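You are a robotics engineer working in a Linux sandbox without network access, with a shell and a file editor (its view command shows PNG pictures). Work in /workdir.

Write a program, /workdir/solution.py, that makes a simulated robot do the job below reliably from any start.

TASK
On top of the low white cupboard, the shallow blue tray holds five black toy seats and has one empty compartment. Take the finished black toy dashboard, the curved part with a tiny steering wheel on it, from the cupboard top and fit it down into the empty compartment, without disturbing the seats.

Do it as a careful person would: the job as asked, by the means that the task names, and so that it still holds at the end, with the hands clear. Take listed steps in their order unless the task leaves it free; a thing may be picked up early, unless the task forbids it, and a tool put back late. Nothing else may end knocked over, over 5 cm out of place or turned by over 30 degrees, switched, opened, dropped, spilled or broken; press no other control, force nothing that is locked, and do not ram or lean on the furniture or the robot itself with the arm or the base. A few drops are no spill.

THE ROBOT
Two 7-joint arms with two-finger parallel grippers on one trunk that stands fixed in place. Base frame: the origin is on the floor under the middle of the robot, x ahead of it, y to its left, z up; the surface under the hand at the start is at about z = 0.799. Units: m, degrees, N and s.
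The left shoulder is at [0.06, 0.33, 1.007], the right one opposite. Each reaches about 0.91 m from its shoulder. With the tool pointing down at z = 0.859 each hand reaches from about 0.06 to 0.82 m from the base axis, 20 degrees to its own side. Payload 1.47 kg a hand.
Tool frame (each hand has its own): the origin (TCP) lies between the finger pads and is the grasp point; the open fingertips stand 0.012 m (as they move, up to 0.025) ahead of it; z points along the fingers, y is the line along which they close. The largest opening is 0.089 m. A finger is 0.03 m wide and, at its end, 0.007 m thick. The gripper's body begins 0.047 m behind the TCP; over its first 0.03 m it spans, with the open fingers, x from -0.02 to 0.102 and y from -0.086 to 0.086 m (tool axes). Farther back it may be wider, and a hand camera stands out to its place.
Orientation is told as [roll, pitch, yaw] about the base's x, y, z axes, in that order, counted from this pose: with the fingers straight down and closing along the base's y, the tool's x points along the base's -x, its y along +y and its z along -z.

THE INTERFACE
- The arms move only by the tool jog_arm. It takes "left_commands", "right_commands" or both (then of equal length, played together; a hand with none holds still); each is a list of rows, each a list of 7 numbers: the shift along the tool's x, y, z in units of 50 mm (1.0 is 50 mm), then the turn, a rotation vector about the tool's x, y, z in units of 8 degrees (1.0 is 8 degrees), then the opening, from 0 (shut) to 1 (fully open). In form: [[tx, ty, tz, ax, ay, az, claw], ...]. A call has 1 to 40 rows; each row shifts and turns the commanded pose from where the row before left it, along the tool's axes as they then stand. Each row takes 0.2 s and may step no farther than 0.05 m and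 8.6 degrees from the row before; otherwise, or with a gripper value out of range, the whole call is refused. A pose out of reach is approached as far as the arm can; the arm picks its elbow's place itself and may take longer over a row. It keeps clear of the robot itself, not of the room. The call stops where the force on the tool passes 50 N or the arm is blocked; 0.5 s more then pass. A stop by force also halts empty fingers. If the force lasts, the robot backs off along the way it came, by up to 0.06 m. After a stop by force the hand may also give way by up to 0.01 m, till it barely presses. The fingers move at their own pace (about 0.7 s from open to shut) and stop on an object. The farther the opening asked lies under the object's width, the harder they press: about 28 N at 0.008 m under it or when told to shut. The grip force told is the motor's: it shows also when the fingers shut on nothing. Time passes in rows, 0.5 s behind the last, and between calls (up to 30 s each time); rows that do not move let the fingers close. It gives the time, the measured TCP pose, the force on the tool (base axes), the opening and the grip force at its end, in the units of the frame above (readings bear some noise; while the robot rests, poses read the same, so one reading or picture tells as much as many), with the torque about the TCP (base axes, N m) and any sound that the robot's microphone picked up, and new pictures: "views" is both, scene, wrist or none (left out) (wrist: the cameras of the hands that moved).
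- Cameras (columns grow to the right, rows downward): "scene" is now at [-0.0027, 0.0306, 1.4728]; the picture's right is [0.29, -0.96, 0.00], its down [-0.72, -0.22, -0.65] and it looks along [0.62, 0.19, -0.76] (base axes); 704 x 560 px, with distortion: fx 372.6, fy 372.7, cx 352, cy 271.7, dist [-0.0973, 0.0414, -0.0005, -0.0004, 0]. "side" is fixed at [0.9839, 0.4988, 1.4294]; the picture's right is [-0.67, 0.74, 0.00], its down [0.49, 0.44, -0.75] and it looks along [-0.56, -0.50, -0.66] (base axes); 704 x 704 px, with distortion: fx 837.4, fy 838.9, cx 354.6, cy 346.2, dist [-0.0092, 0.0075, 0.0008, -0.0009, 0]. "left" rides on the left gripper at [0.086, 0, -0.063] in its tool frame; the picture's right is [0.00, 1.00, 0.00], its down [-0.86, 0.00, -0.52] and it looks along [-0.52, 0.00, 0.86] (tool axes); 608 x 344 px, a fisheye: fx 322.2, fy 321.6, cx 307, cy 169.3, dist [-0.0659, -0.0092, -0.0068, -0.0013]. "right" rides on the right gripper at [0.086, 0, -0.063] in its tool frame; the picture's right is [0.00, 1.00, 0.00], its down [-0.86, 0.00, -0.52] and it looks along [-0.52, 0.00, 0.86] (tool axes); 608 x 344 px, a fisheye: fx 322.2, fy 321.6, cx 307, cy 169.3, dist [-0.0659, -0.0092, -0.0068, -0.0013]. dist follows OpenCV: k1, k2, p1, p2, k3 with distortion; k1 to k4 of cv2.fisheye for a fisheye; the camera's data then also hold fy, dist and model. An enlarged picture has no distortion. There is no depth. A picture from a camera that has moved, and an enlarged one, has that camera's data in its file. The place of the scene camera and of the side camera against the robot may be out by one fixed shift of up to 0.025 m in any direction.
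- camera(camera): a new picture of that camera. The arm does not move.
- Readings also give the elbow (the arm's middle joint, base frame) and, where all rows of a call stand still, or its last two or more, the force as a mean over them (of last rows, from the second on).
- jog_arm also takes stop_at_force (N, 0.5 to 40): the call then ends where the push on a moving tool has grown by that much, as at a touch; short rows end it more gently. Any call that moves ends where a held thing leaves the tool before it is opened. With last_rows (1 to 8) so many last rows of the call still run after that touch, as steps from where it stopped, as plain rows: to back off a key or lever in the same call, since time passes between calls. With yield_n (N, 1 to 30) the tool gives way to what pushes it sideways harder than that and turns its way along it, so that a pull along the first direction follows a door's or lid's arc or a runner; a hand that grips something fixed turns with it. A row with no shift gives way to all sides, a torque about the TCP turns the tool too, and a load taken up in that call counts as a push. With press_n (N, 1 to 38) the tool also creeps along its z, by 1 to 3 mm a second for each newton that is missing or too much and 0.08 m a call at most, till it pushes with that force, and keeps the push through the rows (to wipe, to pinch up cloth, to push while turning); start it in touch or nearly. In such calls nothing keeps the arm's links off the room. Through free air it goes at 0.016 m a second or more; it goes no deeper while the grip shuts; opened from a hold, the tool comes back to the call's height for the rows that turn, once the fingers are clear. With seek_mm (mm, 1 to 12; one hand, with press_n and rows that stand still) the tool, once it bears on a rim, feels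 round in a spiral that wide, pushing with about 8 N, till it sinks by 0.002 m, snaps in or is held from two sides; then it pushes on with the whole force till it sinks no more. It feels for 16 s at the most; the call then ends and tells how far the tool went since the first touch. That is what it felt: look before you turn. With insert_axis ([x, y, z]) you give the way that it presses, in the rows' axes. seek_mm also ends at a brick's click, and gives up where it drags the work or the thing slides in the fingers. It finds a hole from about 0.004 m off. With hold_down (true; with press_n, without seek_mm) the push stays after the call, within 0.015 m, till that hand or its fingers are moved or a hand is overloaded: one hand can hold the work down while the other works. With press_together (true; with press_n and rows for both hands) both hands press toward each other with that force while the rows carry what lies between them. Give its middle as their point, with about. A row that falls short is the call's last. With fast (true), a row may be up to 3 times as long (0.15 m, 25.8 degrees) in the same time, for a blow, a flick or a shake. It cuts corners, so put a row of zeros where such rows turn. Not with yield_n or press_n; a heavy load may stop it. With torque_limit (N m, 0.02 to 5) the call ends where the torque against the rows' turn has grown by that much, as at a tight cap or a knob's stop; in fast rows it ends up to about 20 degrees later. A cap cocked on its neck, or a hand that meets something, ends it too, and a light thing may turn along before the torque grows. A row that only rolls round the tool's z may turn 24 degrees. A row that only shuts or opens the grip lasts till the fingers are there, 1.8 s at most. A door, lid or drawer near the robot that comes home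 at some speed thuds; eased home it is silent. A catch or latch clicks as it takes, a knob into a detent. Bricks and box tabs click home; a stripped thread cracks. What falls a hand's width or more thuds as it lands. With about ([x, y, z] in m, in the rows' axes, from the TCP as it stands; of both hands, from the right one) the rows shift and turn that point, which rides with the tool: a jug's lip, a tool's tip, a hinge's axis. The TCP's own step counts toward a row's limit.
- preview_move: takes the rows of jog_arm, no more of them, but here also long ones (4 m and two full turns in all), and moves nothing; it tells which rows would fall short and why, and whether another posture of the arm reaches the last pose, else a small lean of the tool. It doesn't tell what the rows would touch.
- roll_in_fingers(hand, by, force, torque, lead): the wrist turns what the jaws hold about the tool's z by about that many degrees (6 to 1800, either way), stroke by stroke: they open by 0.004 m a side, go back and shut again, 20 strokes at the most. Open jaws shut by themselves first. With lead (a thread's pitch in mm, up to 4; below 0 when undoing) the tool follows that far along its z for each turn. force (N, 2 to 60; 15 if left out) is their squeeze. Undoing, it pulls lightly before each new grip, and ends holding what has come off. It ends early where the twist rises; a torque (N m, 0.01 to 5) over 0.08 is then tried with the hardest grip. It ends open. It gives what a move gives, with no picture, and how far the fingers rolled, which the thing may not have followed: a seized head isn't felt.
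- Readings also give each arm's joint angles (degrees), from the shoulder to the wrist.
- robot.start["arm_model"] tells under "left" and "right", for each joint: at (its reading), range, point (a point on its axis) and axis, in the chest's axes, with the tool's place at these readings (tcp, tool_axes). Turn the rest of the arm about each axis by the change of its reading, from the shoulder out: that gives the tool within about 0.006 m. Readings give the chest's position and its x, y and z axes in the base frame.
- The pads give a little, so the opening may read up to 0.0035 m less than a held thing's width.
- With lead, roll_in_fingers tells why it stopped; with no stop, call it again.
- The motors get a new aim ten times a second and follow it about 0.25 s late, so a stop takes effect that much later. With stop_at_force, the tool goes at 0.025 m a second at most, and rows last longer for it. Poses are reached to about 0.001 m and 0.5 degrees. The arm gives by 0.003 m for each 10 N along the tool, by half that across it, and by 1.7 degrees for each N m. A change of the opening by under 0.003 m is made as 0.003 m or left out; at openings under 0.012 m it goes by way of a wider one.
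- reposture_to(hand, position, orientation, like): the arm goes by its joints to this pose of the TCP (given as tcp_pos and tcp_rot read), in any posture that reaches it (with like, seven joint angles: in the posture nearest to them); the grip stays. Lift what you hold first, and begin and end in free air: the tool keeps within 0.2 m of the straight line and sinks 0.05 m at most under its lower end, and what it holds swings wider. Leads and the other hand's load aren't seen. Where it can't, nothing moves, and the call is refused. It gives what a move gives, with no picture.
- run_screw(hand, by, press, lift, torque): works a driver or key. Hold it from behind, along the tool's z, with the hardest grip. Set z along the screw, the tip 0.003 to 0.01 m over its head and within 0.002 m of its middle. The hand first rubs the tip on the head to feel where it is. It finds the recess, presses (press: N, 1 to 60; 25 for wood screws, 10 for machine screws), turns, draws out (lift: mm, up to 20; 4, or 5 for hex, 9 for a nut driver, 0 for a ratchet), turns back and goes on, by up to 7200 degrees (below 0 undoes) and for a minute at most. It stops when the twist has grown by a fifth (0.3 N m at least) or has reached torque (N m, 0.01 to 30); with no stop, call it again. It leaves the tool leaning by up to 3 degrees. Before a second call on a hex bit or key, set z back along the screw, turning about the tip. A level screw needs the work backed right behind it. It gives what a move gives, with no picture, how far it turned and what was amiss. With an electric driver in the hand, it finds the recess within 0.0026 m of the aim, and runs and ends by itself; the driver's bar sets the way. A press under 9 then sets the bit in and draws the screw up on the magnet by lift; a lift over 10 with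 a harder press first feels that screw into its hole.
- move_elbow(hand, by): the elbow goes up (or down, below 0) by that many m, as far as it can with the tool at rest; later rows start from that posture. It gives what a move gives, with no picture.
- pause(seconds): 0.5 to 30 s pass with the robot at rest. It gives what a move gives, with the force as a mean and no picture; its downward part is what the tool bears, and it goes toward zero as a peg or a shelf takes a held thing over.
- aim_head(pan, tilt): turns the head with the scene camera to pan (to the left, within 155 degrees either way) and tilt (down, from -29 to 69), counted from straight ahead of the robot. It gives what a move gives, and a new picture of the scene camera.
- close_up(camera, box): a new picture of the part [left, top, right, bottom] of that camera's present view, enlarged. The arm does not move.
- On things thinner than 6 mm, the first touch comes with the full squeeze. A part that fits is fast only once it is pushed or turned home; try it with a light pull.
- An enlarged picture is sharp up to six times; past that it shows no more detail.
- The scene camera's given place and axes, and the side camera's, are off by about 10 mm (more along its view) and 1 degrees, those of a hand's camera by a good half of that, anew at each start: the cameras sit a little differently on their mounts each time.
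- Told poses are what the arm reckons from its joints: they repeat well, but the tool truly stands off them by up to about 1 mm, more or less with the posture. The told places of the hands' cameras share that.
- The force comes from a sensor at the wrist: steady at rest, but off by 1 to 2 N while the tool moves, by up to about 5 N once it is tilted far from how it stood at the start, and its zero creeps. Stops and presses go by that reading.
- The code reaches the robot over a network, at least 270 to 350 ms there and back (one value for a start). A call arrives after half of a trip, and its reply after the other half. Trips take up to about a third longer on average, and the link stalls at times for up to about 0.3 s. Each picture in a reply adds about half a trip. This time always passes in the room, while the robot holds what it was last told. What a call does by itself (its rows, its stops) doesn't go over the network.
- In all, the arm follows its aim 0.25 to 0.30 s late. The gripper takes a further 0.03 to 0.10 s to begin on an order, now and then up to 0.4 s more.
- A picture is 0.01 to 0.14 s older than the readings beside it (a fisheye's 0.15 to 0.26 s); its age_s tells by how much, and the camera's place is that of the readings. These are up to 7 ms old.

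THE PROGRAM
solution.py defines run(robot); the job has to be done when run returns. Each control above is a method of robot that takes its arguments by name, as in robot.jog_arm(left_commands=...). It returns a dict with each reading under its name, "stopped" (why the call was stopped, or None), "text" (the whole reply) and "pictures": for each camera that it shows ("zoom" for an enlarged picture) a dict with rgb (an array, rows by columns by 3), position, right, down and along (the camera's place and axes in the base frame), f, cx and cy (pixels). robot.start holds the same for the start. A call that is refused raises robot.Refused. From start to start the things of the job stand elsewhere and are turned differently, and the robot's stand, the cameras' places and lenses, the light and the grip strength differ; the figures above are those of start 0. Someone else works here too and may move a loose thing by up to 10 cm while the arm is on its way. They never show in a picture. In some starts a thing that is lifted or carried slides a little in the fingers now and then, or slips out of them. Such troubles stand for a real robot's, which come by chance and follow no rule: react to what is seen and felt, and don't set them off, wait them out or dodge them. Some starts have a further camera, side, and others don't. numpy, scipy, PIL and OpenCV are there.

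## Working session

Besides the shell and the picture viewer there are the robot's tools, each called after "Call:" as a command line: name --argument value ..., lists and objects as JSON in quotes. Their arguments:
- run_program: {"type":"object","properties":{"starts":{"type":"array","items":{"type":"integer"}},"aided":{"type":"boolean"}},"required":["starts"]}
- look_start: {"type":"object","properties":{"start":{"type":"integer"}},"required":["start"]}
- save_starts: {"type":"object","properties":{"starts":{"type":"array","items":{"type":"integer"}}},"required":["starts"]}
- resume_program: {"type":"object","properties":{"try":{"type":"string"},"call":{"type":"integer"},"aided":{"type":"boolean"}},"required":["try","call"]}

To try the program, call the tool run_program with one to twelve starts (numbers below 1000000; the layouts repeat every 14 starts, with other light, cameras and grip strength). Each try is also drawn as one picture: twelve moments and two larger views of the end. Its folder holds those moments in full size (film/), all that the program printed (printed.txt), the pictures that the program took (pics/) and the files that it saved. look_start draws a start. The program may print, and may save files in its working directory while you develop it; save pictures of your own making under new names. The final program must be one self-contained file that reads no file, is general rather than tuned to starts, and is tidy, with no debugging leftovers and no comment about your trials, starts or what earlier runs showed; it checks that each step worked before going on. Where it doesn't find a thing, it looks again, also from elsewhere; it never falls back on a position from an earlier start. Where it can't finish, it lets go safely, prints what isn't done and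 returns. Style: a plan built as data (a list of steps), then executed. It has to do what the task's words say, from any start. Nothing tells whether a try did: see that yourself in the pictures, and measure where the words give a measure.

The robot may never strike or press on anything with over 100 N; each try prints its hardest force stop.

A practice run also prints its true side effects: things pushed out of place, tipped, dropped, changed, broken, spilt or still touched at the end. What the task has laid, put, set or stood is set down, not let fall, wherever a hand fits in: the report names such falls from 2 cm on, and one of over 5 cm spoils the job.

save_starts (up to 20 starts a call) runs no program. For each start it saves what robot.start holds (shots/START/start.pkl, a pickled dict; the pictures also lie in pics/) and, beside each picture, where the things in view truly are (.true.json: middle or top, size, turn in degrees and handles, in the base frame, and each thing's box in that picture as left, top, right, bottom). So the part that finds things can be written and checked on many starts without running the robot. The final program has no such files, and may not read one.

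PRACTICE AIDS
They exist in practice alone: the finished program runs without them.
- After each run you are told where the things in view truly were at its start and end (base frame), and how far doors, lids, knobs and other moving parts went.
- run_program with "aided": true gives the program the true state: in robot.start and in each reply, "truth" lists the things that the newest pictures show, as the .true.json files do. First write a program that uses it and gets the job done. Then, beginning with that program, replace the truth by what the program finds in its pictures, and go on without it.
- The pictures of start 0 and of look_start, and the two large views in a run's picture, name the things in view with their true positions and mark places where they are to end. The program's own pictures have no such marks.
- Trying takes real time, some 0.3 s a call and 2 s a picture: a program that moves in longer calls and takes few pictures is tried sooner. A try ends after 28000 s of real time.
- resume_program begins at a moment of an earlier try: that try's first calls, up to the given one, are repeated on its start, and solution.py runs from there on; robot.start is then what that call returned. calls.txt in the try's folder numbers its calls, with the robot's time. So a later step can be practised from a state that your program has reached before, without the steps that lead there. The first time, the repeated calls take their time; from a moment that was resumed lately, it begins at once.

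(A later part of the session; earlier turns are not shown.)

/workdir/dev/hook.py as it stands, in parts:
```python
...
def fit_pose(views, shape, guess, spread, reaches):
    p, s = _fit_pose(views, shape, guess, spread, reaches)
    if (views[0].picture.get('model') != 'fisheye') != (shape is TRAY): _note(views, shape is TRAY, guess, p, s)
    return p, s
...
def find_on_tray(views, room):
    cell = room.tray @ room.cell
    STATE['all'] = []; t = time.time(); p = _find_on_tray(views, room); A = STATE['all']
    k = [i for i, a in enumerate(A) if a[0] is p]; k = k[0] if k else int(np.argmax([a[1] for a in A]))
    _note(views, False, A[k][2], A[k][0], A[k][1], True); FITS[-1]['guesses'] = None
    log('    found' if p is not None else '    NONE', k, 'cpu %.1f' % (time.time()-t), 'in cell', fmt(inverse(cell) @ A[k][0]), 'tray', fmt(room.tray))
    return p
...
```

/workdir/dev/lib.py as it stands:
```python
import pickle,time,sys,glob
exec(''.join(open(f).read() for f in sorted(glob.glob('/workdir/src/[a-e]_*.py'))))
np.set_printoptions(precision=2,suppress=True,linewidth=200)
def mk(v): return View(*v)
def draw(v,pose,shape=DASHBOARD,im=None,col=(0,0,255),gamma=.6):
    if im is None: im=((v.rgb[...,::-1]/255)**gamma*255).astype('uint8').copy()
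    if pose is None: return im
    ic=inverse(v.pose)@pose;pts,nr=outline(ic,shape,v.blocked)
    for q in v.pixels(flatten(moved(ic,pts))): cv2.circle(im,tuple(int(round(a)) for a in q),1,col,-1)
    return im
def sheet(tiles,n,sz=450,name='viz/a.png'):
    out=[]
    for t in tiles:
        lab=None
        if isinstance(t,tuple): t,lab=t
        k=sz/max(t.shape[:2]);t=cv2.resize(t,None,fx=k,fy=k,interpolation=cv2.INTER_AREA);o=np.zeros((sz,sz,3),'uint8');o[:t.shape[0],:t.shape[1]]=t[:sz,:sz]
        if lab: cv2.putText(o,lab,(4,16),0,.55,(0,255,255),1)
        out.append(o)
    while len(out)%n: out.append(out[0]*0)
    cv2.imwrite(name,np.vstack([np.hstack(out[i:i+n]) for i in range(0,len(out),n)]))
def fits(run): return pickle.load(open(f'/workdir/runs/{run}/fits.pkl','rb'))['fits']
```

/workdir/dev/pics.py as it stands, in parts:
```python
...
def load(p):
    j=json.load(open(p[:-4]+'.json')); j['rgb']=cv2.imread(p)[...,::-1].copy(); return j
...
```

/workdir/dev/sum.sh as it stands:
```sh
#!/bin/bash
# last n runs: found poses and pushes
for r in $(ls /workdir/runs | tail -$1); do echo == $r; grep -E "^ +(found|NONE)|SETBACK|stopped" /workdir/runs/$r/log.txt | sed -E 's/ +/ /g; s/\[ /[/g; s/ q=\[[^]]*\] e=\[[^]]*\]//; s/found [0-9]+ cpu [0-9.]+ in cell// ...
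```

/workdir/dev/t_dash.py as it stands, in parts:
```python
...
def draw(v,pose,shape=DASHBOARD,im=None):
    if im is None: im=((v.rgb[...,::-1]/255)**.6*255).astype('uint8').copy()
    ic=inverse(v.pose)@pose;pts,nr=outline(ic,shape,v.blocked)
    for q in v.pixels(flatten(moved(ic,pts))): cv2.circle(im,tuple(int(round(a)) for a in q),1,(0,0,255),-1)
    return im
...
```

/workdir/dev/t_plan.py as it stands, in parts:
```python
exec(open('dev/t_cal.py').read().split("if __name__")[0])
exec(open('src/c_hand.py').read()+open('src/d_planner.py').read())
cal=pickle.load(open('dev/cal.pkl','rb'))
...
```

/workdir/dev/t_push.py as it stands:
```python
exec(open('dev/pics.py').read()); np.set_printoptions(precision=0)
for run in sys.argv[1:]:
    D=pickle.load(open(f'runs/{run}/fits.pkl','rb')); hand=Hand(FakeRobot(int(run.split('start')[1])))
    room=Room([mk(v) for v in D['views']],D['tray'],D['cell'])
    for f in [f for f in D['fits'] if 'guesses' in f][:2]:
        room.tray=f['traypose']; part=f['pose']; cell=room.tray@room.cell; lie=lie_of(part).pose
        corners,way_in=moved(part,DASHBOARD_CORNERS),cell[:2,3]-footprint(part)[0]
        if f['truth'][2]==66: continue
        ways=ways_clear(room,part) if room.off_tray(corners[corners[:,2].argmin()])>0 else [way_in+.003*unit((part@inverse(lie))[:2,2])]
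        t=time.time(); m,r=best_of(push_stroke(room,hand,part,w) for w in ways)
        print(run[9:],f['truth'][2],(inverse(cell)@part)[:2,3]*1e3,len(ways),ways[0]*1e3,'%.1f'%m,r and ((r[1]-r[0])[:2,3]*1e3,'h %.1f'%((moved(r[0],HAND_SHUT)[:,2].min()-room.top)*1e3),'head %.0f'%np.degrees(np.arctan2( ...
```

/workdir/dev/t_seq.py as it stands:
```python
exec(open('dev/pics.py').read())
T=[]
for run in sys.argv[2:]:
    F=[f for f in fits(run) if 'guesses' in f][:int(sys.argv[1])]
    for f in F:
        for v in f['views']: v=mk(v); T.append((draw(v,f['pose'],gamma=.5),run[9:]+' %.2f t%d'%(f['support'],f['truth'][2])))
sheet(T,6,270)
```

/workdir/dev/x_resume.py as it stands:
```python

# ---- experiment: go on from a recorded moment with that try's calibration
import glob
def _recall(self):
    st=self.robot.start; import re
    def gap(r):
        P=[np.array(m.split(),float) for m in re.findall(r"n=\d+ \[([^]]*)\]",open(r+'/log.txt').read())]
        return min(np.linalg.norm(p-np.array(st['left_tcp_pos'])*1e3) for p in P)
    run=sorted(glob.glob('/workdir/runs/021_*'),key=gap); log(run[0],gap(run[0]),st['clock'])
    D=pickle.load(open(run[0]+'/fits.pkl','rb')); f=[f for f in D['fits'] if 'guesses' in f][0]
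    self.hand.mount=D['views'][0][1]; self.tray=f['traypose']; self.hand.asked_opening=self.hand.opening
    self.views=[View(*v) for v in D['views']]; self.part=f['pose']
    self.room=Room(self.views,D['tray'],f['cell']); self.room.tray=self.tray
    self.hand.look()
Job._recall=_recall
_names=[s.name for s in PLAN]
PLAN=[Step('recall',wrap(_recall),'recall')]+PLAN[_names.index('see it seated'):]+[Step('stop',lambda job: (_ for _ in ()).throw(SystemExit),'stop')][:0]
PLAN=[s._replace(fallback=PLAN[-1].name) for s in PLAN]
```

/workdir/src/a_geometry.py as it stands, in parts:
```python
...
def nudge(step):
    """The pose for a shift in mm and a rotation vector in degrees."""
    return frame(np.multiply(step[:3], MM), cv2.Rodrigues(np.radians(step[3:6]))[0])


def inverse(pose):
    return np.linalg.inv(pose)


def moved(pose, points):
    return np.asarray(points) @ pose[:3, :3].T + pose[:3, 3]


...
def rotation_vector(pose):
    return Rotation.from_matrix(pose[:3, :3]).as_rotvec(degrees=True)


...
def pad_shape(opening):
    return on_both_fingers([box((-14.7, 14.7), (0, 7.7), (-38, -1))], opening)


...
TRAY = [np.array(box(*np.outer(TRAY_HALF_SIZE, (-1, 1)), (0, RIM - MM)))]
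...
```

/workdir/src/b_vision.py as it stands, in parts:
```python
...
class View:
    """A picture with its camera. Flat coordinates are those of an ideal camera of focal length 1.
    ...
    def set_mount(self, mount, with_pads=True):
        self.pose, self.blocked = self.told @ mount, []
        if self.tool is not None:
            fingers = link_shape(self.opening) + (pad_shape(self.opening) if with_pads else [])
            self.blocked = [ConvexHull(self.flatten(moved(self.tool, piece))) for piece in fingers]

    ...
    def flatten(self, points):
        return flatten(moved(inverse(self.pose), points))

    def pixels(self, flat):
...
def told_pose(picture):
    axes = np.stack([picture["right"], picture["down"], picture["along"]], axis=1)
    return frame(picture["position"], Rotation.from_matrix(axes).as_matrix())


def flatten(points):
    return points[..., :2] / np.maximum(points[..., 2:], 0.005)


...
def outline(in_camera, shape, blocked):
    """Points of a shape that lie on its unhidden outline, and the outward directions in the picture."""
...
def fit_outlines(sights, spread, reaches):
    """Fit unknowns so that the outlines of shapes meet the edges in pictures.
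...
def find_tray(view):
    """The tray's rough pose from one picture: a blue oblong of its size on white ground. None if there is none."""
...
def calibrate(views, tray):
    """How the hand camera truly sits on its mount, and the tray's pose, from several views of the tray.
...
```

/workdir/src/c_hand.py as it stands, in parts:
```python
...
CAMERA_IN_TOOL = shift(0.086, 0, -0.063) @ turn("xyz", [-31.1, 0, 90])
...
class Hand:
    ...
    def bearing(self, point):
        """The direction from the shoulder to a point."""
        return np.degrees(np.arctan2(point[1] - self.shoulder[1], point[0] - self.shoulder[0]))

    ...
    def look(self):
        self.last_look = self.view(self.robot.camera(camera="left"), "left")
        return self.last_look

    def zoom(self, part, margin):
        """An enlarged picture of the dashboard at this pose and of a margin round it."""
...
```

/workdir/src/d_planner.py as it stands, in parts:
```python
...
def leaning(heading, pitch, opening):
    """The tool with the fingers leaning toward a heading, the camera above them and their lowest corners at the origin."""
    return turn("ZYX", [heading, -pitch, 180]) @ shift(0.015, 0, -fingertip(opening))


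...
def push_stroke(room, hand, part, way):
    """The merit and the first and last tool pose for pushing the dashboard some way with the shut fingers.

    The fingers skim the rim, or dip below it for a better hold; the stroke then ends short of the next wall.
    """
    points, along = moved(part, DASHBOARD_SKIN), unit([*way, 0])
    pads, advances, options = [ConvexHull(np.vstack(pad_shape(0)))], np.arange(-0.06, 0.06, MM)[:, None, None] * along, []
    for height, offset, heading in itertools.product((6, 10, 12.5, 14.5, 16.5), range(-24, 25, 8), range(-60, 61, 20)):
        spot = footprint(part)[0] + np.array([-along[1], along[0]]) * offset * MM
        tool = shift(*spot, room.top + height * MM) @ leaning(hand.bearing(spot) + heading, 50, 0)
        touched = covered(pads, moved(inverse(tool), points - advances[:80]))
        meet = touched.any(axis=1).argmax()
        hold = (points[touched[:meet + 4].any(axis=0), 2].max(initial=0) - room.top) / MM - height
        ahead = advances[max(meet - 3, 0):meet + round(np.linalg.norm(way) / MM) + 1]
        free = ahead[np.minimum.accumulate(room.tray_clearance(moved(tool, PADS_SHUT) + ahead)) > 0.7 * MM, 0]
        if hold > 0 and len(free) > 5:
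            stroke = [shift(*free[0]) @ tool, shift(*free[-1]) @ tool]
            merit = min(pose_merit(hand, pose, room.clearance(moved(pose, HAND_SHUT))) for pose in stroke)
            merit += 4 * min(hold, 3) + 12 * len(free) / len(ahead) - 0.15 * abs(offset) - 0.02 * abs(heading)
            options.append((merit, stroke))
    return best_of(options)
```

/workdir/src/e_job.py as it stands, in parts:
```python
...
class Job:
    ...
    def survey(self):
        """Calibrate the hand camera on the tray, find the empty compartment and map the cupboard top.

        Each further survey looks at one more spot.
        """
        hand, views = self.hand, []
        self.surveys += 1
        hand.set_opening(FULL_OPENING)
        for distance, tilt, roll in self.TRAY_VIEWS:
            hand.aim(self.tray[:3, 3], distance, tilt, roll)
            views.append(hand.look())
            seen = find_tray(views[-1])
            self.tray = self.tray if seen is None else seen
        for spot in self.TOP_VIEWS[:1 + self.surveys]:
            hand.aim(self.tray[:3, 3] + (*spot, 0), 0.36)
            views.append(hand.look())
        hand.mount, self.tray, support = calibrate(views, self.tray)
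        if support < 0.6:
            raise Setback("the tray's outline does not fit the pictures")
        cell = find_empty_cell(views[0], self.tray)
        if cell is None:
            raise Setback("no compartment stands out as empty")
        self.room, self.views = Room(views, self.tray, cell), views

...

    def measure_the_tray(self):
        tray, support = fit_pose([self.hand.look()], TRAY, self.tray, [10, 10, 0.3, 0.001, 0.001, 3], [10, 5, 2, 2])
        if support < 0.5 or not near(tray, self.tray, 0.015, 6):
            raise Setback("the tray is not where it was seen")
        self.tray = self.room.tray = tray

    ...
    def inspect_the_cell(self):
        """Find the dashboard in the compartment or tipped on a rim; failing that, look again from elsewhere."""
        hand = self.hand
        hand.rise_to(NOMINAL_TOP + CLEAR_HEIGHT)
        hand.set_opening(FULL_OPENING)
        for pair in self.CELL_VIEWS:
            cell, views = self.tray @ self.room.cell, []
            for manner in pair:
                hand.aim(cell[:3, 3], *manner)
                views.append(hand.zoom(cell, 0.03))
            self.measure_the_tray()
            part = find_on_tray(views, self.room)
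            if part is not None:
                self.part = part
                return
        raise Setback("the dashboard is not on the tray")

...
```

Call:
resume_program --try "021_start61" --call 40

```text
start 61: the program ran to its end; ended at 237 s after 42 calls; force stops 0; side effects: none; picture: runs/025_start61/film.png
truly, at the start (base frame, m): finished toy dashboard middle [0.54, 0.052, 0.804], turned -167.0 degrees; front right cell of the blue packing tray top [0.689, -0.042, 0.802], turned -90.0 degrees; parts bin middle [0.69, -0.2, 0.862], turned -93.0 degrees; toy rear seat middle [0.69, 0.024, 0.809], turned -90.0 degrees; toy rear seat middle [0.731, -0.038, 0.809], turned -90.0 degrees; yellow weighing dish middle [0.6, 0.28, 0.81], turned -86.0 degrees; blue packing tray middle [0.71, 0.02, 0.808], turned -90.0 degrees; toy rear seat middle [0.731, 0.024, 0.809], turned -90.0 degrees; toy rear seat middle [0.69, 0.086, 0.809], turned -90.0 degrees
truly, at the end (base frame, m): finished toy dashboard middle [0.649, -0.049, 0.804], turned -125.0 degrees; front right cell of the blue packing tray top [0.689, -0.042, 0.802], turned -90.0 degrees; toy rear seat middle [0.69, 0.024, 0.809], turned -90.0 degrees; toy rear seat middle [0.69, 0.086, 0.809], turned -90.0 degrees; blue packing tray middle [0.71, 0.02, 0.808], turned -90.0 degrees; toy rear seat middle [0.731, 0.024, 0.809], turned -90.0 degrees; toy rear seat middle [0.731, 0.086, 0.809], turned -90.0 degrees; toy rear seat middle [0.731, -0.038, 0.809], turned -90.0 degrees; yellow weighing dish middle [0.6, 0.28, 0.81], turned -86.0 degrees; parts bin middle [0.69, -0.2, 0.862], turned -93.0 degrees
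truly, parts that move: left supply cupboard door turns from 0 (shut) to 108 (open) degrees: 0 at the start, 0 to 0 on the way, 0 at the end; right supply cupboard door turns from 0 (shut) to 108 (open) degrees: 0 at the start, 0 to 0 on the way, 0 at the end
Could not see it seated: the dashboard lies beside the tray
Done: the dashboard lies in the compartment.
```

Call:
resume_program --try "021_start65" --call 40

```text
start 65: the program ran to its end; ended at 169 s after 26 calls; force stops 0; side effects: none; picture: runs/026_start65/film.png
truly, at the start (base frame, m): finished toy dashboard middle [0.619, 0.207, 0.804], turned 82.0 degrees; front right cell of the blue packing tray top [0.781, -0.002, 0.802], turned -90.0 degrees; parts bin middle [0.69, -0.2, 0.862], turned -93.0 degrees; lot card middle [0.51, 0.66, 0.761], turned -94.0 degrees; fume fan plug middle [0.655, 0.612, 0.835], turned 180.0 degrees
truly, at the end (base frame, m): finished toy dashboard middle [0.779, -0.003, 0.806], turned 87.0 degrees; front right cell of the blue packing tray top [0.782, -0.002, 0.802], turned -90.0 degrees; toy rear seat middle [0.782, 0.064, 0.809], turned -90.0 degrees; toy rear seat middle [0.782, 0.126, 0.809], turned -90.0 degrees; blue packing tray middle [0.802, 0.06, 0.808], turned -90.0 degrees; toy rear seat middle [0.823, 0.064, 0.809], turned -90.0 degrees; toy rear seat middle [0.823, 0.126, 0.809], turned -90.0 degrees; toy rear seat middle [0.823, 0.002, 0.809], turned -90.0 degrees; yellow weighing dish middle [0.692, 0.32, 0.81], turned -86.0 degrees; parts bin middle [0.69, -0.2, 0.862], turned -93.0 degrees; tape dispenser middle [0.79, 0.32, 0.836], turned -80.0 degrees
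truly, parts that move: left supply cupboard door turns from 0 (shut) to 108 (open) degrees: 0 at the start, 0 to 0 on the way, 0 at the end
Done: the dashboard lies in the compartment.
```

Call:
resume_program --try "021_start67" --call 40

```text
start 67: the program ran to its end; ended at 460 s after 99 calls; force stops 0; side effects: none; picture: runs/027_start67/film.png
truly, at the start (base frame, m): finished toy dashboard middle [0.545, 0.099, 0.804], turned -118.0 degrees; front right cell of the blue packing tray top [0.752, -0.052, 0.802], turned -90.0 degrees; parts bin middle [0.69, -0.25, 0.862], turned -93.0 degrees; toy rear seat middle [0.753, 0.014, 0.809], turned -90.0 degrees; toy rear seat middle [0.794, -0.048, 0.809], turned -90.0 degrees; blue packing tray middle [0.773, 0.01, 0.808], turned -90.0 degrees; toy rear seat middle [0.753, 0.076, 0.809], turned -90.0 degrees; toy rear seat middle [0.794, 0.014, 0.809], turned -90.0 degrees; yellow weighing dish middle [0.663, 0.27, 0.81], turned -86.0 degrees
truly, at the end (base frame, m): finished toy dashboard middle [0.701, -0.066, 0.805], turned -133.0 degrees; front right cell of the blue packing tray top [0.742, -0.059, 0.802], turned -92.0 degrees; toy rear seat middle [0.744, 0.007, 0.809], turned -92.0 degrees; toy rear seat middle [0.747, 0.069, 0.809], turned -92.0 degrees; blue packing tray middle [0.764, 0.003, 0.808], turned -92.0 degrees; toy rear seat middle [0.786, 0.006, 0.809], turned -92.0 degrees; toy rear seat middle [0.783, -0.056, 0.809], turned -92.0 degrees; toy rear seat middle [0.788, 0.068, 0.809], turned -92.0 degrees; parts bin middle [0.69, -0.25, 0.862], turned -93.0 degrees; yellow weighing dish middle [0.663, 0.27, 0.81], turned -86.0 degrees; tape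 dispenser middle [0.79, 0.27, 0.836], turned -80.0 degrees
truly, parts that move: left supply cupboard door turns from 0 (shut) to 108 (open) degrees: 0 at the start, 0 to 0 on the way, 0 at the end
Could not see it seated: the dashboard stays caught on the rim
Done: the dashboard lies in the compartment.
```

```bash
cd /workdir; dev/sum.sh 4
```

```text
== 024_start62
  [-1.3 14. 3.7] [33.1 0.5 -2.4] tray [777.8 58.1 800.1] [0. 0. 89.9]
  [-3.7 -3.2 -0.5] [-1.6 -0.5 -5.3] tray [778.2 57.6 800.1] [0. 0. 90.]
== 025_start61
  [-0.3 28.1 3.5] [41.1 0.3 168.3] tray [709.1 19.7 800.4] [-0. -0. 90.1]
  [24.5 34.9 2.1] [37.9 -0.7 148.7] tray [709.5 19.9 800.4] [-0. 0. 90.1]
  [-3.5 42.5 -3. ] [0.5 -0.1 145.2] tray [709.7 20.3 800.4] [-0. -0. 90.1]
 SETBACK the dashboard lies beside the tray
== 026_start65
  [-2.4 10.4 3.7] [33.2 0.1 0.3] tray [802.9 59.6 798.6] [0. 0. 90.]
  [-3.2 -1.4 -0.5] [1.2 -0.5 -2.7] tray [802.9 59.6 798.6] [0. 0. 90.1]
== 027_start67
  [1.1 21.4 2.4] [50. 5. 177.6] tray [778.6 5.1 799.8] [-0. 0. 90.3]
  [2.4 27.3 2.5] [44.7 -1.4 177.1] tray [773.8 8.5 799.4] [-0. 0. 89.8]
  [2.6 28.3 2.5] [42.9 -1.6 176.3] tray [774. 8.2 799. ] [-0. 0. 89.9]
  [2.9 28.7 3.3] [40.8 0.6 176.3] tray [774.4 8.3 798.8] [-0. 0. 89.8]
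  [-23.5 34. 4.6] [39.6 -0.4 154.8] tray [766.7 10.3 798.9] [-0. 0. 87.3]
  [-10.5 31.7 2.5] [39.6 0. 156.2] tray [764.8 0.3 798.6] [-0. 0. 87.3]
 SETBACK the dashboard stays caught on the rim
```

```bash
cd /workdir; head -2 runs/027_start67/log.txt; grep "fit tray" runs/021_start67/log.txt | head -4 | cut -c1-110; grep -A100 "^see_it" runs/027_start67/log.txt | grep -E "push|fit tray" | sed -E 's/ +/ /g; s/array//g' | sort -s -k1,1 | head -16 | cut -c1-150; python3 dev/t_seq.py 6 027_start67
```

```text
_recall
/workdir/runs/021_start67 0.22360679774992814 75.6
  fit tray s=0.99 [775.2   7.7 798.6] [ 0.   0.  90.4] d=[-0.5 -0.1 -0.5] [ 0.   0.  -0.3] 
  fit tray s=0.91 [775.3   7.5 798.8] [ 0.   0.  90.5] d=[-0.2 -0.1  0.3] [ 0.  -0.   0.1] 
  fit tray s=0.60 [778.7   7.1 799.3] [-0.   0.  90.7] d=[-0.5 -3.4  0.5] [-0.   0.   0.2] 
  fit tray s=0.85 [773.5   8.6 799. ] [ 0.   0.  90.4] d=[ 1.7  5.2 -0.3] [ 0.  -0.  -0.3] 
 fit tray s=0.55 [778.6 5.1 799.8] [-0. 0. 90.3] d=[-2. 0.1 0.5] [-0. 0. -0.4] 
 fit tray s=0.80 [773.8 8.5 799.4] [-0. 0. 89.8] d=[ 3.5 4.8 -0.4] [ 0. 0. -0.5] 
 fit tray s=0.86 [774. 8.2 799. ] [-0. 0. 89.9] d=[-0.4 -0.2 -0.4] [ 0. -0. 0.1] 
 fit tray s=0.88 [774.4 8.3 798.8] [-0. 0. 89.8] d=[ 0.2 -0.4 -0.3] [ 0. -0. -0.1] 
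 fit tray s=0.67 [766.7 10.3 798.9] [-0. 0. 87.3] d=[2. 7.7 0.2] [-0. 0. -2.5] 
 push [-15. -26.] (35.0, '[744.5 -39.5 843.6] [180. -50. -29.9]', ([-16.5, -28.6]), 17.3) cpu=3.4
 push [-15. 26.] (35.0, '[744. -67.1 843.6] [180. -50. -29.4]', ([-16.5, 28.6]), 17.3) cpu=3.4
 push [-26. -15.] (35.4, '[748.7 -41.2 843.6] [180. -50. -29.9]', ([-28.6, -16.5]), 17.3) cpu=3.3
 push [-30. 0.] (35.4, '[757.8 -49.8 843.6] [180. -50. -69.9]', ([-33., 0.]), 17.3) cpu=3.5
 push [-26. 15.] (35.0, '[745.9 -68.2 843.6] [180. -50. -9.9]', ([-28.6, 16.5]), 17.3) cpu=3.3
 push [-15. 26.] (33.6, '[732.7 -64.4 843.6] [180. -50. -9.4]', ([-16.5, 28.6]), 17.3) cpu=3.3
 push [-26. 15.] (32.1, '[734.9 -62. 843.6] [180. -50. -9.9]', ([-28.6, 16.5]), 17.3) cpu=3.4
 push [-15. -26.] (33.8, '[739.2 -41.4 843.6] [180. -50. -29.9]', ([-16.5, -28.6]), 17.3) cpu=3.6
 push [-26. -15.] (32.3, '[747.3 -38.5 843.6] [180. -50. -70.2]', ([-28.6, -16.5]), 17.3) cpu=3.3
 push [-30. 0.] (32.0, '[743.9 -45.7 843.6] [180. -50. -49.9]', ([-33., 0.]), 17.3) cpu=3.3
 push [-26. 15.] (28.7, '[733.6 -61.6 843.6] [180. -50. -9.9]', ([-28.6, 16.5]), 17.3) cpu=4.0Traceback (most recent call last):
  File "/workdir/dev/t_seq.py", line 6, in <module>
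    for v in f['views']: v=mk(v); T.append((draw(v,f['pose'],gamma=.5),run[9:]+' %.2f t%d'%(f['support'],f['truth'][2])))
                                                                                                         ~~~~~~~~~~^^^
TypeError: 'NoneType' object is not subscriptable
```

```bash
cd /workdir; python3 - <<'E'
p='src/d_planner.py'; s=open(p).read()
s=s.replace('''    for height, offset, heading in itertools.product((6, 10, 12.5, 14.5, 16.5), range(-24, 25, 8), range(-60, 61, 20)):
''','''    manners = (8, 12, 14.5, 16.5), range(-24, 25, 8), range(-60, 61, 20), (25, 50)
    for height, offset, heading, pitch in itertools.product(*manners):
''').replace('leaning(hand.bearing(spot) + heading, 50, 0)','leaning(hand.bearing(spot) + heading, pitch, 0)')
s=s.replace('''            merit += 4 * min(hold, 3) + 12 * len(free) / len(ahead) - 0.15 * abs(offset) - 0.02 * abs(heading)
''','''            overhang = max(-face[2] * (face @ along) / np.hypot(*face[:2]) for face in (tool[:3, 2], -tool[:3, 0]))
            merit += 4 * min(hold, 3) + 12 * len(free) / len(ahead) - 10 * overhang - 0.15 * abs(offset)
''').replace('''    The fingers skim the rim, or dip below it for a better hold; the stroke then ends short of the next wall.
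''','''    The fingers skim the rim, or dip below it for a better hold; the stroke then ends short of the next wall.
    A steep leading face is best, as one that overhangs pins the dashboard to the tray and drags both.
''')
open(p,'w').write(s)
p='src/e_job.py'; s=open(p).read()
s=s.replace('''    def measure_the_tray(self):
        tray, support = fit_pose([self.hand.look()], TRAY''','''    def measure_the_tray(self, views=None):
        tray, support = fit_pose(views or [self.hand.look()], TRAY''')
s=s.replace('''            cell, views = self.tray @ self.room.cell, []
''','''            cell, views, zooms = self.tray @ self.room.cell, [], []
''').replace('''                views.append(hand.zoom(cell, 0.03))
            self.measure_the_tray()
            part = find_on_tray(views, self.room)
''','''                views.append(hand.look())
                zooms.append(hand.zoom(cell, 0.03))
            self.measure_the_tray(views)
            part = find_on_tray(zooms, self.room)
''')
open(p,'w').write(s)
E
sed -i "s/run\[9:\]+' %.2f t%d'%(f\['support'\],f\['truth'\]\[2\])/run[9:]+' %.2f'%f['support']/" dev/t_seq.py
dev/build.sh dev/hook.py dev/x_resume.py; python3 dev/t_push.py 021_start{61,62,65,67}
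```

```text
1215 solution.py
61 108 [-1. 28.] 5 [-26. -15.] 31.3 (array([-17., -29.]), 'h 13.0', 'head -12') cpu 22
61 108 [-8. 28.] 5 [-15. -26.] 33.7 (array([  0., -33.]), 'h 13.0', 'head 7') cpu 21
62 101 [-1. 14.] 1 [18. -1.] 34.3 (array([21., -1.]), 'h 17.3', 'head -86') cpu 4
65 99 [-2. 10.] 1 [14.  0.] 29.7 (array([17.,  0.]), 'h 17.3', 'head -65') cpu 4
67 117 [ 1. 21.] 5 [-15. -26.] 35.0 (array([-17., -29.]), 'h 17.3', 'head -30') cpu 24
67 105 [ 2. 31.] 5 [-26.  15.] 30.0 (array([-17., -29.]), 'h 17.3', 'head -30') cpu 23
```

Call:
resume_program --try "021_start67" --call 40

```text
start 67: the program ran to its end; ended at 92 s after 11 calls; force stops 0; side effects: none; picture: runs/028_start67/film.png
truly, at the start (base frame, m): finished toy dashboard middle [0.545, 0.099, 0.804], turned -118.0 degrees; front right cell of the blue packing tray top [0.752, -0.052, 0.802], turned -90.0 degrees; parts bin middle [0.69, -0.25, 0.862], turned -93.0 degrees; toy rear seat middle [0.753, 0.014, 0.809], turned -90.0 degrees; toy rear seat middle [0.794, -0.048, 0.809], turned -90.0 degrees; blue packing tray middle [0.773, 0.01, 0.808], turned -90.0 degrees; toy rear seat middle [0.753, 0.076, 0.809], turned -90.0 degrees; toy rear seat middle [0.794, 0.014, 0.809], turned -90.0 degrees; yellow weighing dish middle [0.663, 0.27, 0.81], turned -86.0 degrees
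truly, at the end (base frame, m): finished toy dashboard middle [0.73, -0.053, 0.812], turned -93.0 degrees; front right cell of the blue packing tray top [0.752, -0.052, 0.802], turned -90.0 degrees; toy rear seat middle [0.753, 0.076, 0.809], turned -90.0 degrees; toy rear seat middle [0.753, 0.014, 0.809], turned -90.0 degrees; blue packing tray middle [0.773, 0.01, 0.808], turned -90.0 degrees; toy rear seat middle [0.794, 0.076, 0.809], turned -90.0 degrees; toy rear seat middle [0.794, 0.014, 0.809], turned -90.0 degrees; toy rear seat middle [0.794, -0.048, 0.809], turned -90.0 degrees; yellow weighing dish middle [0.663, 0.27, 0.81], turned -86.0 degrees; parts bin middle [0.69, -0.25, 0.862], turned -93.0 degrees; tape dispenser middle [0.79, 0.27, 0.836], turned -80.0 degrees
Could not see it seated: the tray is not where it was seen
Done: the dashboard lies in the compartment.
```

Call:
resume_program --try "021_start69" --call 40

```text
start 69: the program ran to its end; ended at 181 s after 28 calls; force stops 0; side effects: none; picture: runs/029_start69/film.png
truly, at the start (base frame, m): finished toy dashboard middle [0.569, -0.008, 0.804], turned -40.0 degrees; front right cell of the blue packing tray top [0.739, -0.052, 0.802], turned -90.0 degrees; yellow weighing dish middle [0.65, 0.27, 0.81], turned -86.0 degrees
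truly, at the end (base frame, m): finished toy dashboard middle [0.684, -0.053, 0.806], turned -59.0 degrees; front right cell of the blue packing tray top [0.739, -0.052, 0.802], turned -90.0 degrees; toy rear seat middle [0.74, 0.014, 0.809], turned -90.0 degrees; toy rear seat middle [0.74, 0.076, 0.809], turned -90.0 degrees; blue packing tray middle [0.76, 0.01, 0.808], turned -90.0 degrees; toy rear seat middle [0.781, 0.014, 0.809], turned -90.0 degrees; toy rear seat middle [0.781, 0.076, 0.809], turned -90.0 degrees; toy rear seat middle [0.781, -0.048, 0.809], turned -90.0 degrees; yellow weighing dish middle [0.65, 0.27, 0.81], turned -86.0 degrees; parts bin middle [0.74, -0.2, 0.862], turned -93.0 degrees
truly, parts that move: right supply cupboard door turns from 0 (shut) to 108 (open) degrees: 0 at the start, 0 to 0 on the way, 0 at the end
Could not see it seated: the dashboard lies beside the tray
Done: the dashboard lies in the compartment.
```

```bash
cd /workdir; dev/sum.sh 2
```

```text
== 028_start67
 SETBACK the tray is not where it was seen
== 029_start69
  [19.7 26.7 11.8] [68.4 -15.1 -156.1] tray [759.3 10. 800.3] [-0. -0. 90.1]
  [1.7 55.7 9.8] [-151.3 5.5 -149. ] tray [759. 10. 800.5] [-0. -0. 90.1]
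 SETBACK the dashboard lies beside the tray
```

```bash
cd /workdir; cat > dev/t_tr.py <<'E'
exec(open('dev/pics.py').read())
f=[f for f in fits(sys.argv[1]) if f['tray']][-1]; print(f['support']); T=[]
for v in f['views']:
    v=mk(v); im=cv2.resize(v.rgb[...,::-1].astype('uint8'),None,fx=3,fy=3,interpolation=cv2.INTER_CUBIC)
    for pose,col in ((f['guess'],(0,255,0)),(f['pose'],(0,0,255))):
        ic=inverse(v.pose)@pose;pts,nr=outline(ic,TRAY,v.blocked); Q=v.pixels(flatten(moved(ic,pts)))*3+1
        for q in Q: cv2.circle(im,tuple(int(round(a)) for a in q),1,col,-1)
    c=Q.mean(0).astype(int); T.append(im[max(c[1]-350,0):c[1]+350,max(c[0]-400,0):c[0]+400])
sheet(T,2,800)
E
python3 dev/t_tr.py 028_start67
```

```text
0.2559467
```

View /workdir/viz/a.png

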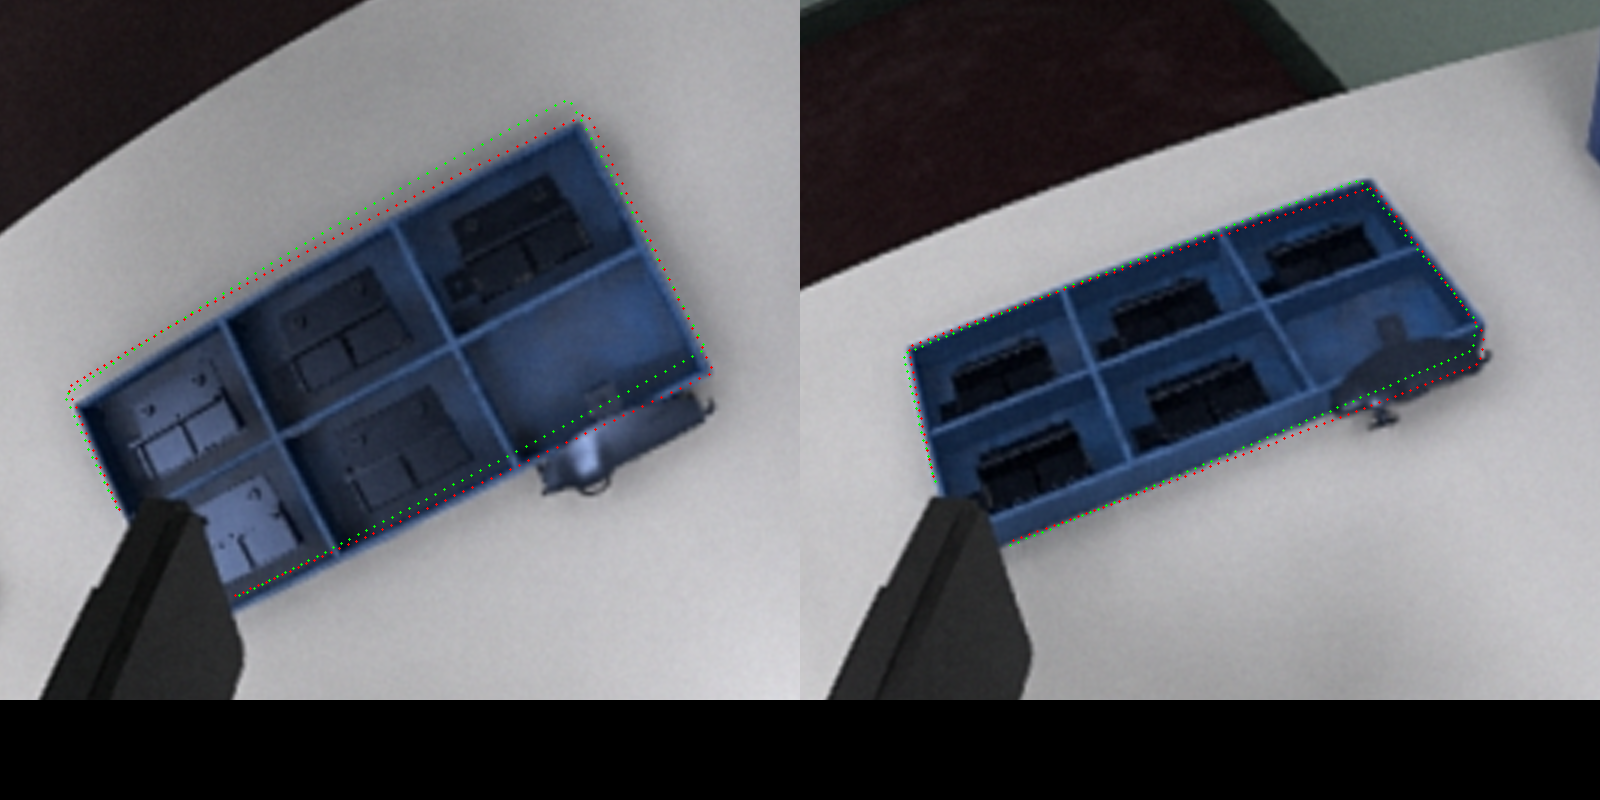

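```bash
cd /workdir; cat > dev/t_cal.py <<'E'
exec(open('dev/pics.py').read())
def m6(m): return np.r_[m[:3,3]*1e3,rotation_vector(m)]
D=pickle.load(open('runs/021_start67/fits.pkl','rb')); F=D['fits']
print('first',m6(F[0]['views'][0][1]),'last',m6(D['views'][0][1]))
f=[f for f in fits('028_start67') if f['tray']][-1]
vs=[View(v[0],F[0]['views'][0][1],*v[2:]) for v in f['views']]
for V in (vs,vs[:1],vs[1:]):
    p,s=fit_pose(V,TRAY,f['guess'],[10,10,.3,.001,.001,3],[10,5,2,2]); print(p[:3,3]*1e3,s)
print('oblique supports in recent runs')
for run in sorted(glob.glob('runs/019*')+glob.glob('runs/02[01]*')):
    G=[f for f in fits(run[5:]) if f['tray']]; k=[i for i,f in enumerate(G) if f['step']=='see_it_seated'][0]
    print(run[5:],'%.2f %.2f'%(G[k-1]['support'],G[k]['support']),(G[k]['pose']-G[k-1]['pose'])[:3,3]*1e3,m6(G[0]['views'][0][1]))
E
python3 dev/t_cal.py
```

```text
first [  6.29  -3.07 -10.81  -0.67   0.02  -1.61] last [ 4.06  2.75 -9.57  0.22  0.41 -0.91]
[773.68   6.74 799.65] 0.49804094
[773.55   6.82 799.2 ] 0.8930194
[778.29   6.15 799.72] 0.61349696
oblique supports in recent runs
019_start44 0.98 0.99 [ 0.08  1.47 -0.1 ] [  1.12  -2.76 -14.1    0.47   0.28   0.29]
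019_start50 0.95 0.99 [-0.04  0.32 -0.14] [ 4.57  2.1  16.27 -0.18 -0.75  0.  ]
019_start52 0.95 0.99 [0.42 1.69 0.07] [-7.38  0.69 -0.03 -0.09  0.36  0.01]
019_start57 0.97 1.00 [-0.46  0.38 -0.1 ] [ 0.09  6.85  3.63 -0.21  0.62  0.25]
019_start59 0.98 0.99 [ 0.    0.53 -0.2 ] [-0.49  1.72 -5.01  0.65  0.48 -0.33]
019_start60 0.94 0.99 [ 0.22  0.08 -0.06] [ 2.36  3.98 -0.6   0.1  -0.21 -0.09]
020_start44 0.95 0.99 [ 0.31  2.24 -0.1 ] [  1.04  -3.05 -13.95   0.45   0.27   0.23]
021_start61 0.91 0.88 [-0.11  0.27 -0.18] [-1.87 -2.17  6.98  0.15  0.27  0.07]
021_start62 0.97 0.99 [-0.39  0.71 -0.15] [ 3.66  0.59  2.47  0.02  0.22 -0.03]
021_start63 0.95 0.99 [ 0.52  0.31 -0.1 ] [-1.31 -0.4  12.42 -0.23 -0.15 -0.27]
021_start64 0.99 0.99 [1.9  0.51 0.26] [ -2.43  -0.62 -14.91   0.19  -0.46   0.22]
021_start65 0.96 1.00 [ 1.56  0.16 -0.16] [  1.95  -2.7  -14.05   0.12  -0.21   0.1 ]
021_start66 0.95 0.99 [ 0.64  1.57 -0.08] [ 3.77 -2.97  4.92  0.2   0.08  0.07]
021_start67 0.91 0.60 [ 3.43 -0.45  0.46] [  6.29  -3.07 -10.81  -0.67   0.02  -1.61]
021_start68 0.96 1.00 [-0.13  0.31 -0.2 ] [ 2.77 -0.35  8.89 -0.37  0.41  0.08]
021_start69 0.98 0.93 [-0.22  0.21 -0.14] [-3.74  5.06 -5.82  0.08  0.48 -0.28]
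021_start70 0.96 1.00 [ 0.02 -0.05 -0.15] [ 0.41 -0.51  9.89 -0.44  0.64 -0.19]
021_start71 0.98 1.00 [ 0.04  0.03 -0.09] [-1.14  4.43 -2.9  -0.61  0.02  0.19]
021_start72 0.94 0.99 [-0.3   0.3  -0.24] [-0.04 -0.58  4.09 -0.4  -0.24 -0.09]
```

```bash
cd /workdir; cat > dev/t_cal2.py <<'E'
exec(open('dev/pics.py').read())
def m6(m): return np.r_[m[:3,3]*1e3,rotation_vector(m)]
def survey_views(run):
    P=[p for p in sorted(glob.glob(f'/workdir/runs/{run}/pics/*_left.png')) if '000_' not in p][:5]; V=[]
    for p in P:
        j=load(p); V.append(View(j,np.eye(4),told_pose(j)@inverse(CAMERA_IN_TOOL),.0887))
    return V
def seed(V):
    t=None
    for v in V[:3]:
        s=find_tray(v); t=t if s is None else s
    return t
if __name__=='__main__':
    V=survey_views(sys.argv[1]); tray=seed(V); print([None if find_tray(v) is None else find_tray(v)[:2,3]*1e3 for v in V])
    m,tray,s=calibrate(V,tray); print(m6(m),tray[:3,3]*1e3,s); T=[]
    for v in V:
        im=draw(v,tray,TRAY,gamma=1); v.set_mount(m,False); T.append(draw(v,v.tool,pad_shape(.0887),im,(0,255,0)))
    cv2.imwrite('viz/a.png',np.vstack([np.hstack(T[:3]),np.hstack(T[3:]+[T[0]*0])]))
E
python3 dev/t_cal2.py 021_start67
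```

```text
[array([780. ,  12.5]), array([781.45,   3.5 ]), array([770.24,  10.57]), None, None]
[  6.29  -3.   -10.77  -0.66   0.03  -1.6 ] [775.08   8.28 799.03] 0.7312248
```

View /workdir/viz/a.png

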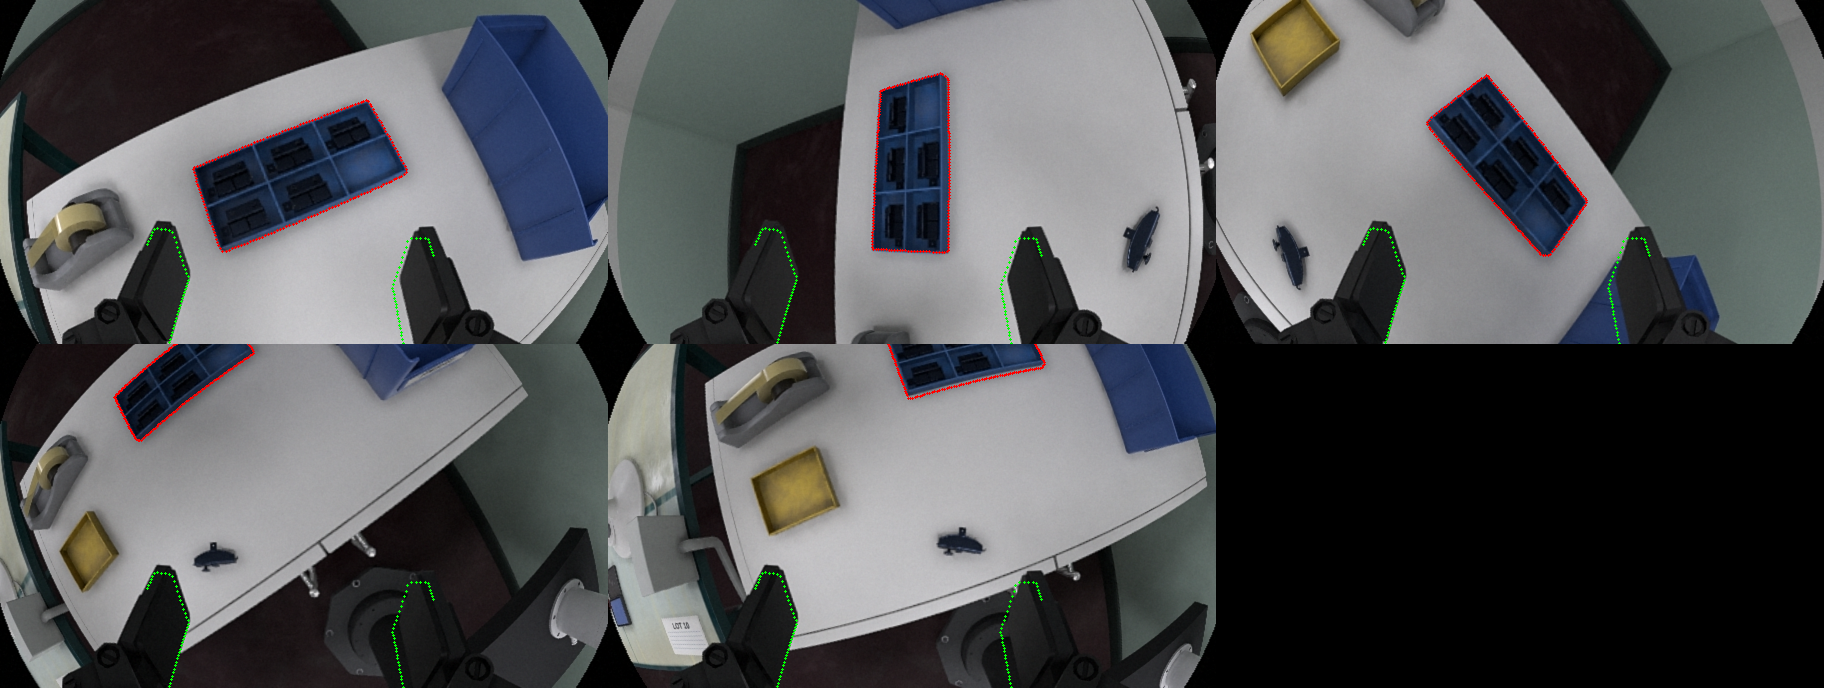

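```bash
cd /workdir; cat > dev/t_cal3.py <<'E'
__name__='x'; exec(open('dev/t_cal2.py').read()); cv2.setNumThreads(1)
def calibrate2(views,tray,stages,verbose=False):
    def camera(unknowns, view): return inverse(view.told @ mount @ nudge(unknowns))
    def tray_pose(unknowns): return tray @ nudge([*unknowns[6:9], 0, 0, unknowns[9]])
    on_tray = [(view, TRAY, lambda u, view=view: camera(u, view) @ tray_pose(u)) for view in views]
    on_pads = [(view, pad_shape(view.opening), lambda u, view=view: camera(u, view) @ view.tool) for view in views]
    mount = np.eye(4); out=[]
    for pads, reaches in stages:
        for view in views: view.set_mount(mount, with_pads=not pads)
        unknowns, support = fit_outlines(on_tray+on_pads*pads, [6, 6, 6, 1, 1, 1, 20, 20, 0.5, 5], reaches)
        mount, tray = mount @ nudge(unknowns), tray_pose(unknowns); out.append((m6(mount),support))
    return out
runs=sorted(glob.glob('runs/01[459]*')+glob.glob('runs/021*'))
if len(sys.argv)==1:
    V=survey_views('021_start67')
    for m,s in calibrate2(V,seed(V),[(0,[30,20,12,8,5]),(0,[5,4]),(0,[4,3]),(1,[5,4,3,3]),(1,[8,6,4,3]),(1,[3,3])]): print(m,round(s,2))
else:
  for run in runs[int(sys.argv[1])::2]:
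    V=survey_views(run[5:]); o=calibrate2(V,seed(V),[(0,[30,20,12,8,5]),(1,[5,4,3,3]),(1,[8,6,4,3,3])])
    print(run[5:],'%.2f %.2f %.2f'%tuple(x[1] for x in o),'%.1f %.1f'%(np.linalg.norm((o[0][0]-o[2][0])[:3]),np.linalg.norm((o[1][0]-o[2][0])[:3])),end=' | ')
E
export OMP_NUM_THREADS=1 OPENBLAS_NUM_THREADS=1; python3 dev/t_cal3.py; python3 dev/t_cal3.py 0 >/tmp/a & python3 dev/t_cal3.py 1 > /tmp/b; wait; cat /tmp/a /tmp/b | sed 's/_start/_/g'
```

```text
[11.69 -6.13 -8.79 -1.16 -0.88 -1.22] 0.99
[11.92 -6.13 -8.37 -1.16 -0.93 -1.21] 0.96
[11.87 -6.21 -8.34 -1.17 -0.93 -1.2 ] 0.91
[ 7.05 -3.68 -9.81 -0.76 -0.13 -1.28] 0.7
[ 2.45  2.69 -9.43  0.36  0.68 -1.9 ] 0.77
[ 2.62  2.44 -9.9   0.3   0.66 -1.93] 0.78
014_48 1.00 0.88 0.88 3.0 0.0 | 014_50 1.00 0.89 0.88 1.5 0.1 | 014_52 1.00 0.90 0.90 1.6 0.1 | 014_54 1.00 0.91 0.91 0.9 0.0 | 014_56 1.00 0.88 0.88 1.5 0.1 | 014_58 1.00 0.87 0.86 1.9 0.1 | 015_20 1.00 0.90 0.90 1.9 0.0 | 015_44 1.00 0.70 0.72 5.9 0.5 | 015_57 1.00 0.87 0.87 0.8 0.0 | 019_44 1.00 0.72 0.72 4.9 0.2 | 019_52 1.00 0.90 0.89 1.5 0.0 | 019_59 1.00 0.90 0.89 1.1 0.0 | 021_61 1.00 0.89 0.89 1.1 0.0 | 021_63 1.00 0.92 0.92 1.0 0.0 | 021_65 1.00 0.86 0.85 3.3 0.1 | 021_67 0.99 0.73 0.77 12.8 7.0 | 021_69 1.00 0.88 0.87 1.3 0.0 | 021_71 1.00 0.87 0.87 0.5 0.0 | 014_49 1.00 0.90 0.90 0.8 0.0 | 014_51 1.00 0.91 0.91 0.6 0.0 | 014_53 1.00 0.82 0.81 3.3 0.1 | 014_55 1.00 0.78 0.79 1.7 0.2 | 014_57 1.00 0.88 0.88 0.6 0.0 | 014_59 1.00 0.89 0.89 0.9 0.0 | 015_41 1.00 0.87 0.87 2.3 0.1 | 015_45 1.00 0.88 0.88 1.3 0.1 | 015_59 1.00 0.89 0.89 1.2 0.0 | 019_50 1.00 0.89 0.89 1.0 0.1 | 019_57 1.00 0.87 0.87 1.3 0.0 | 019_60 1.00 0.89 0.89 0.9 0.0 | 021_62 0.99 0.90 0.90 0.3 0.0 | 021_64 1.00 0.88 0.87 1.6 0.1 | 021_66 1.00 0.86 0.86 2.6 0.1 | 021_68 1.00 0.90 0.90 1.1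 0.0 | 021_70 1.00 0.90 0.90 0.7 0.0 | 021_72 1.00 0.90 0.90 1.4 0.0 | 
```

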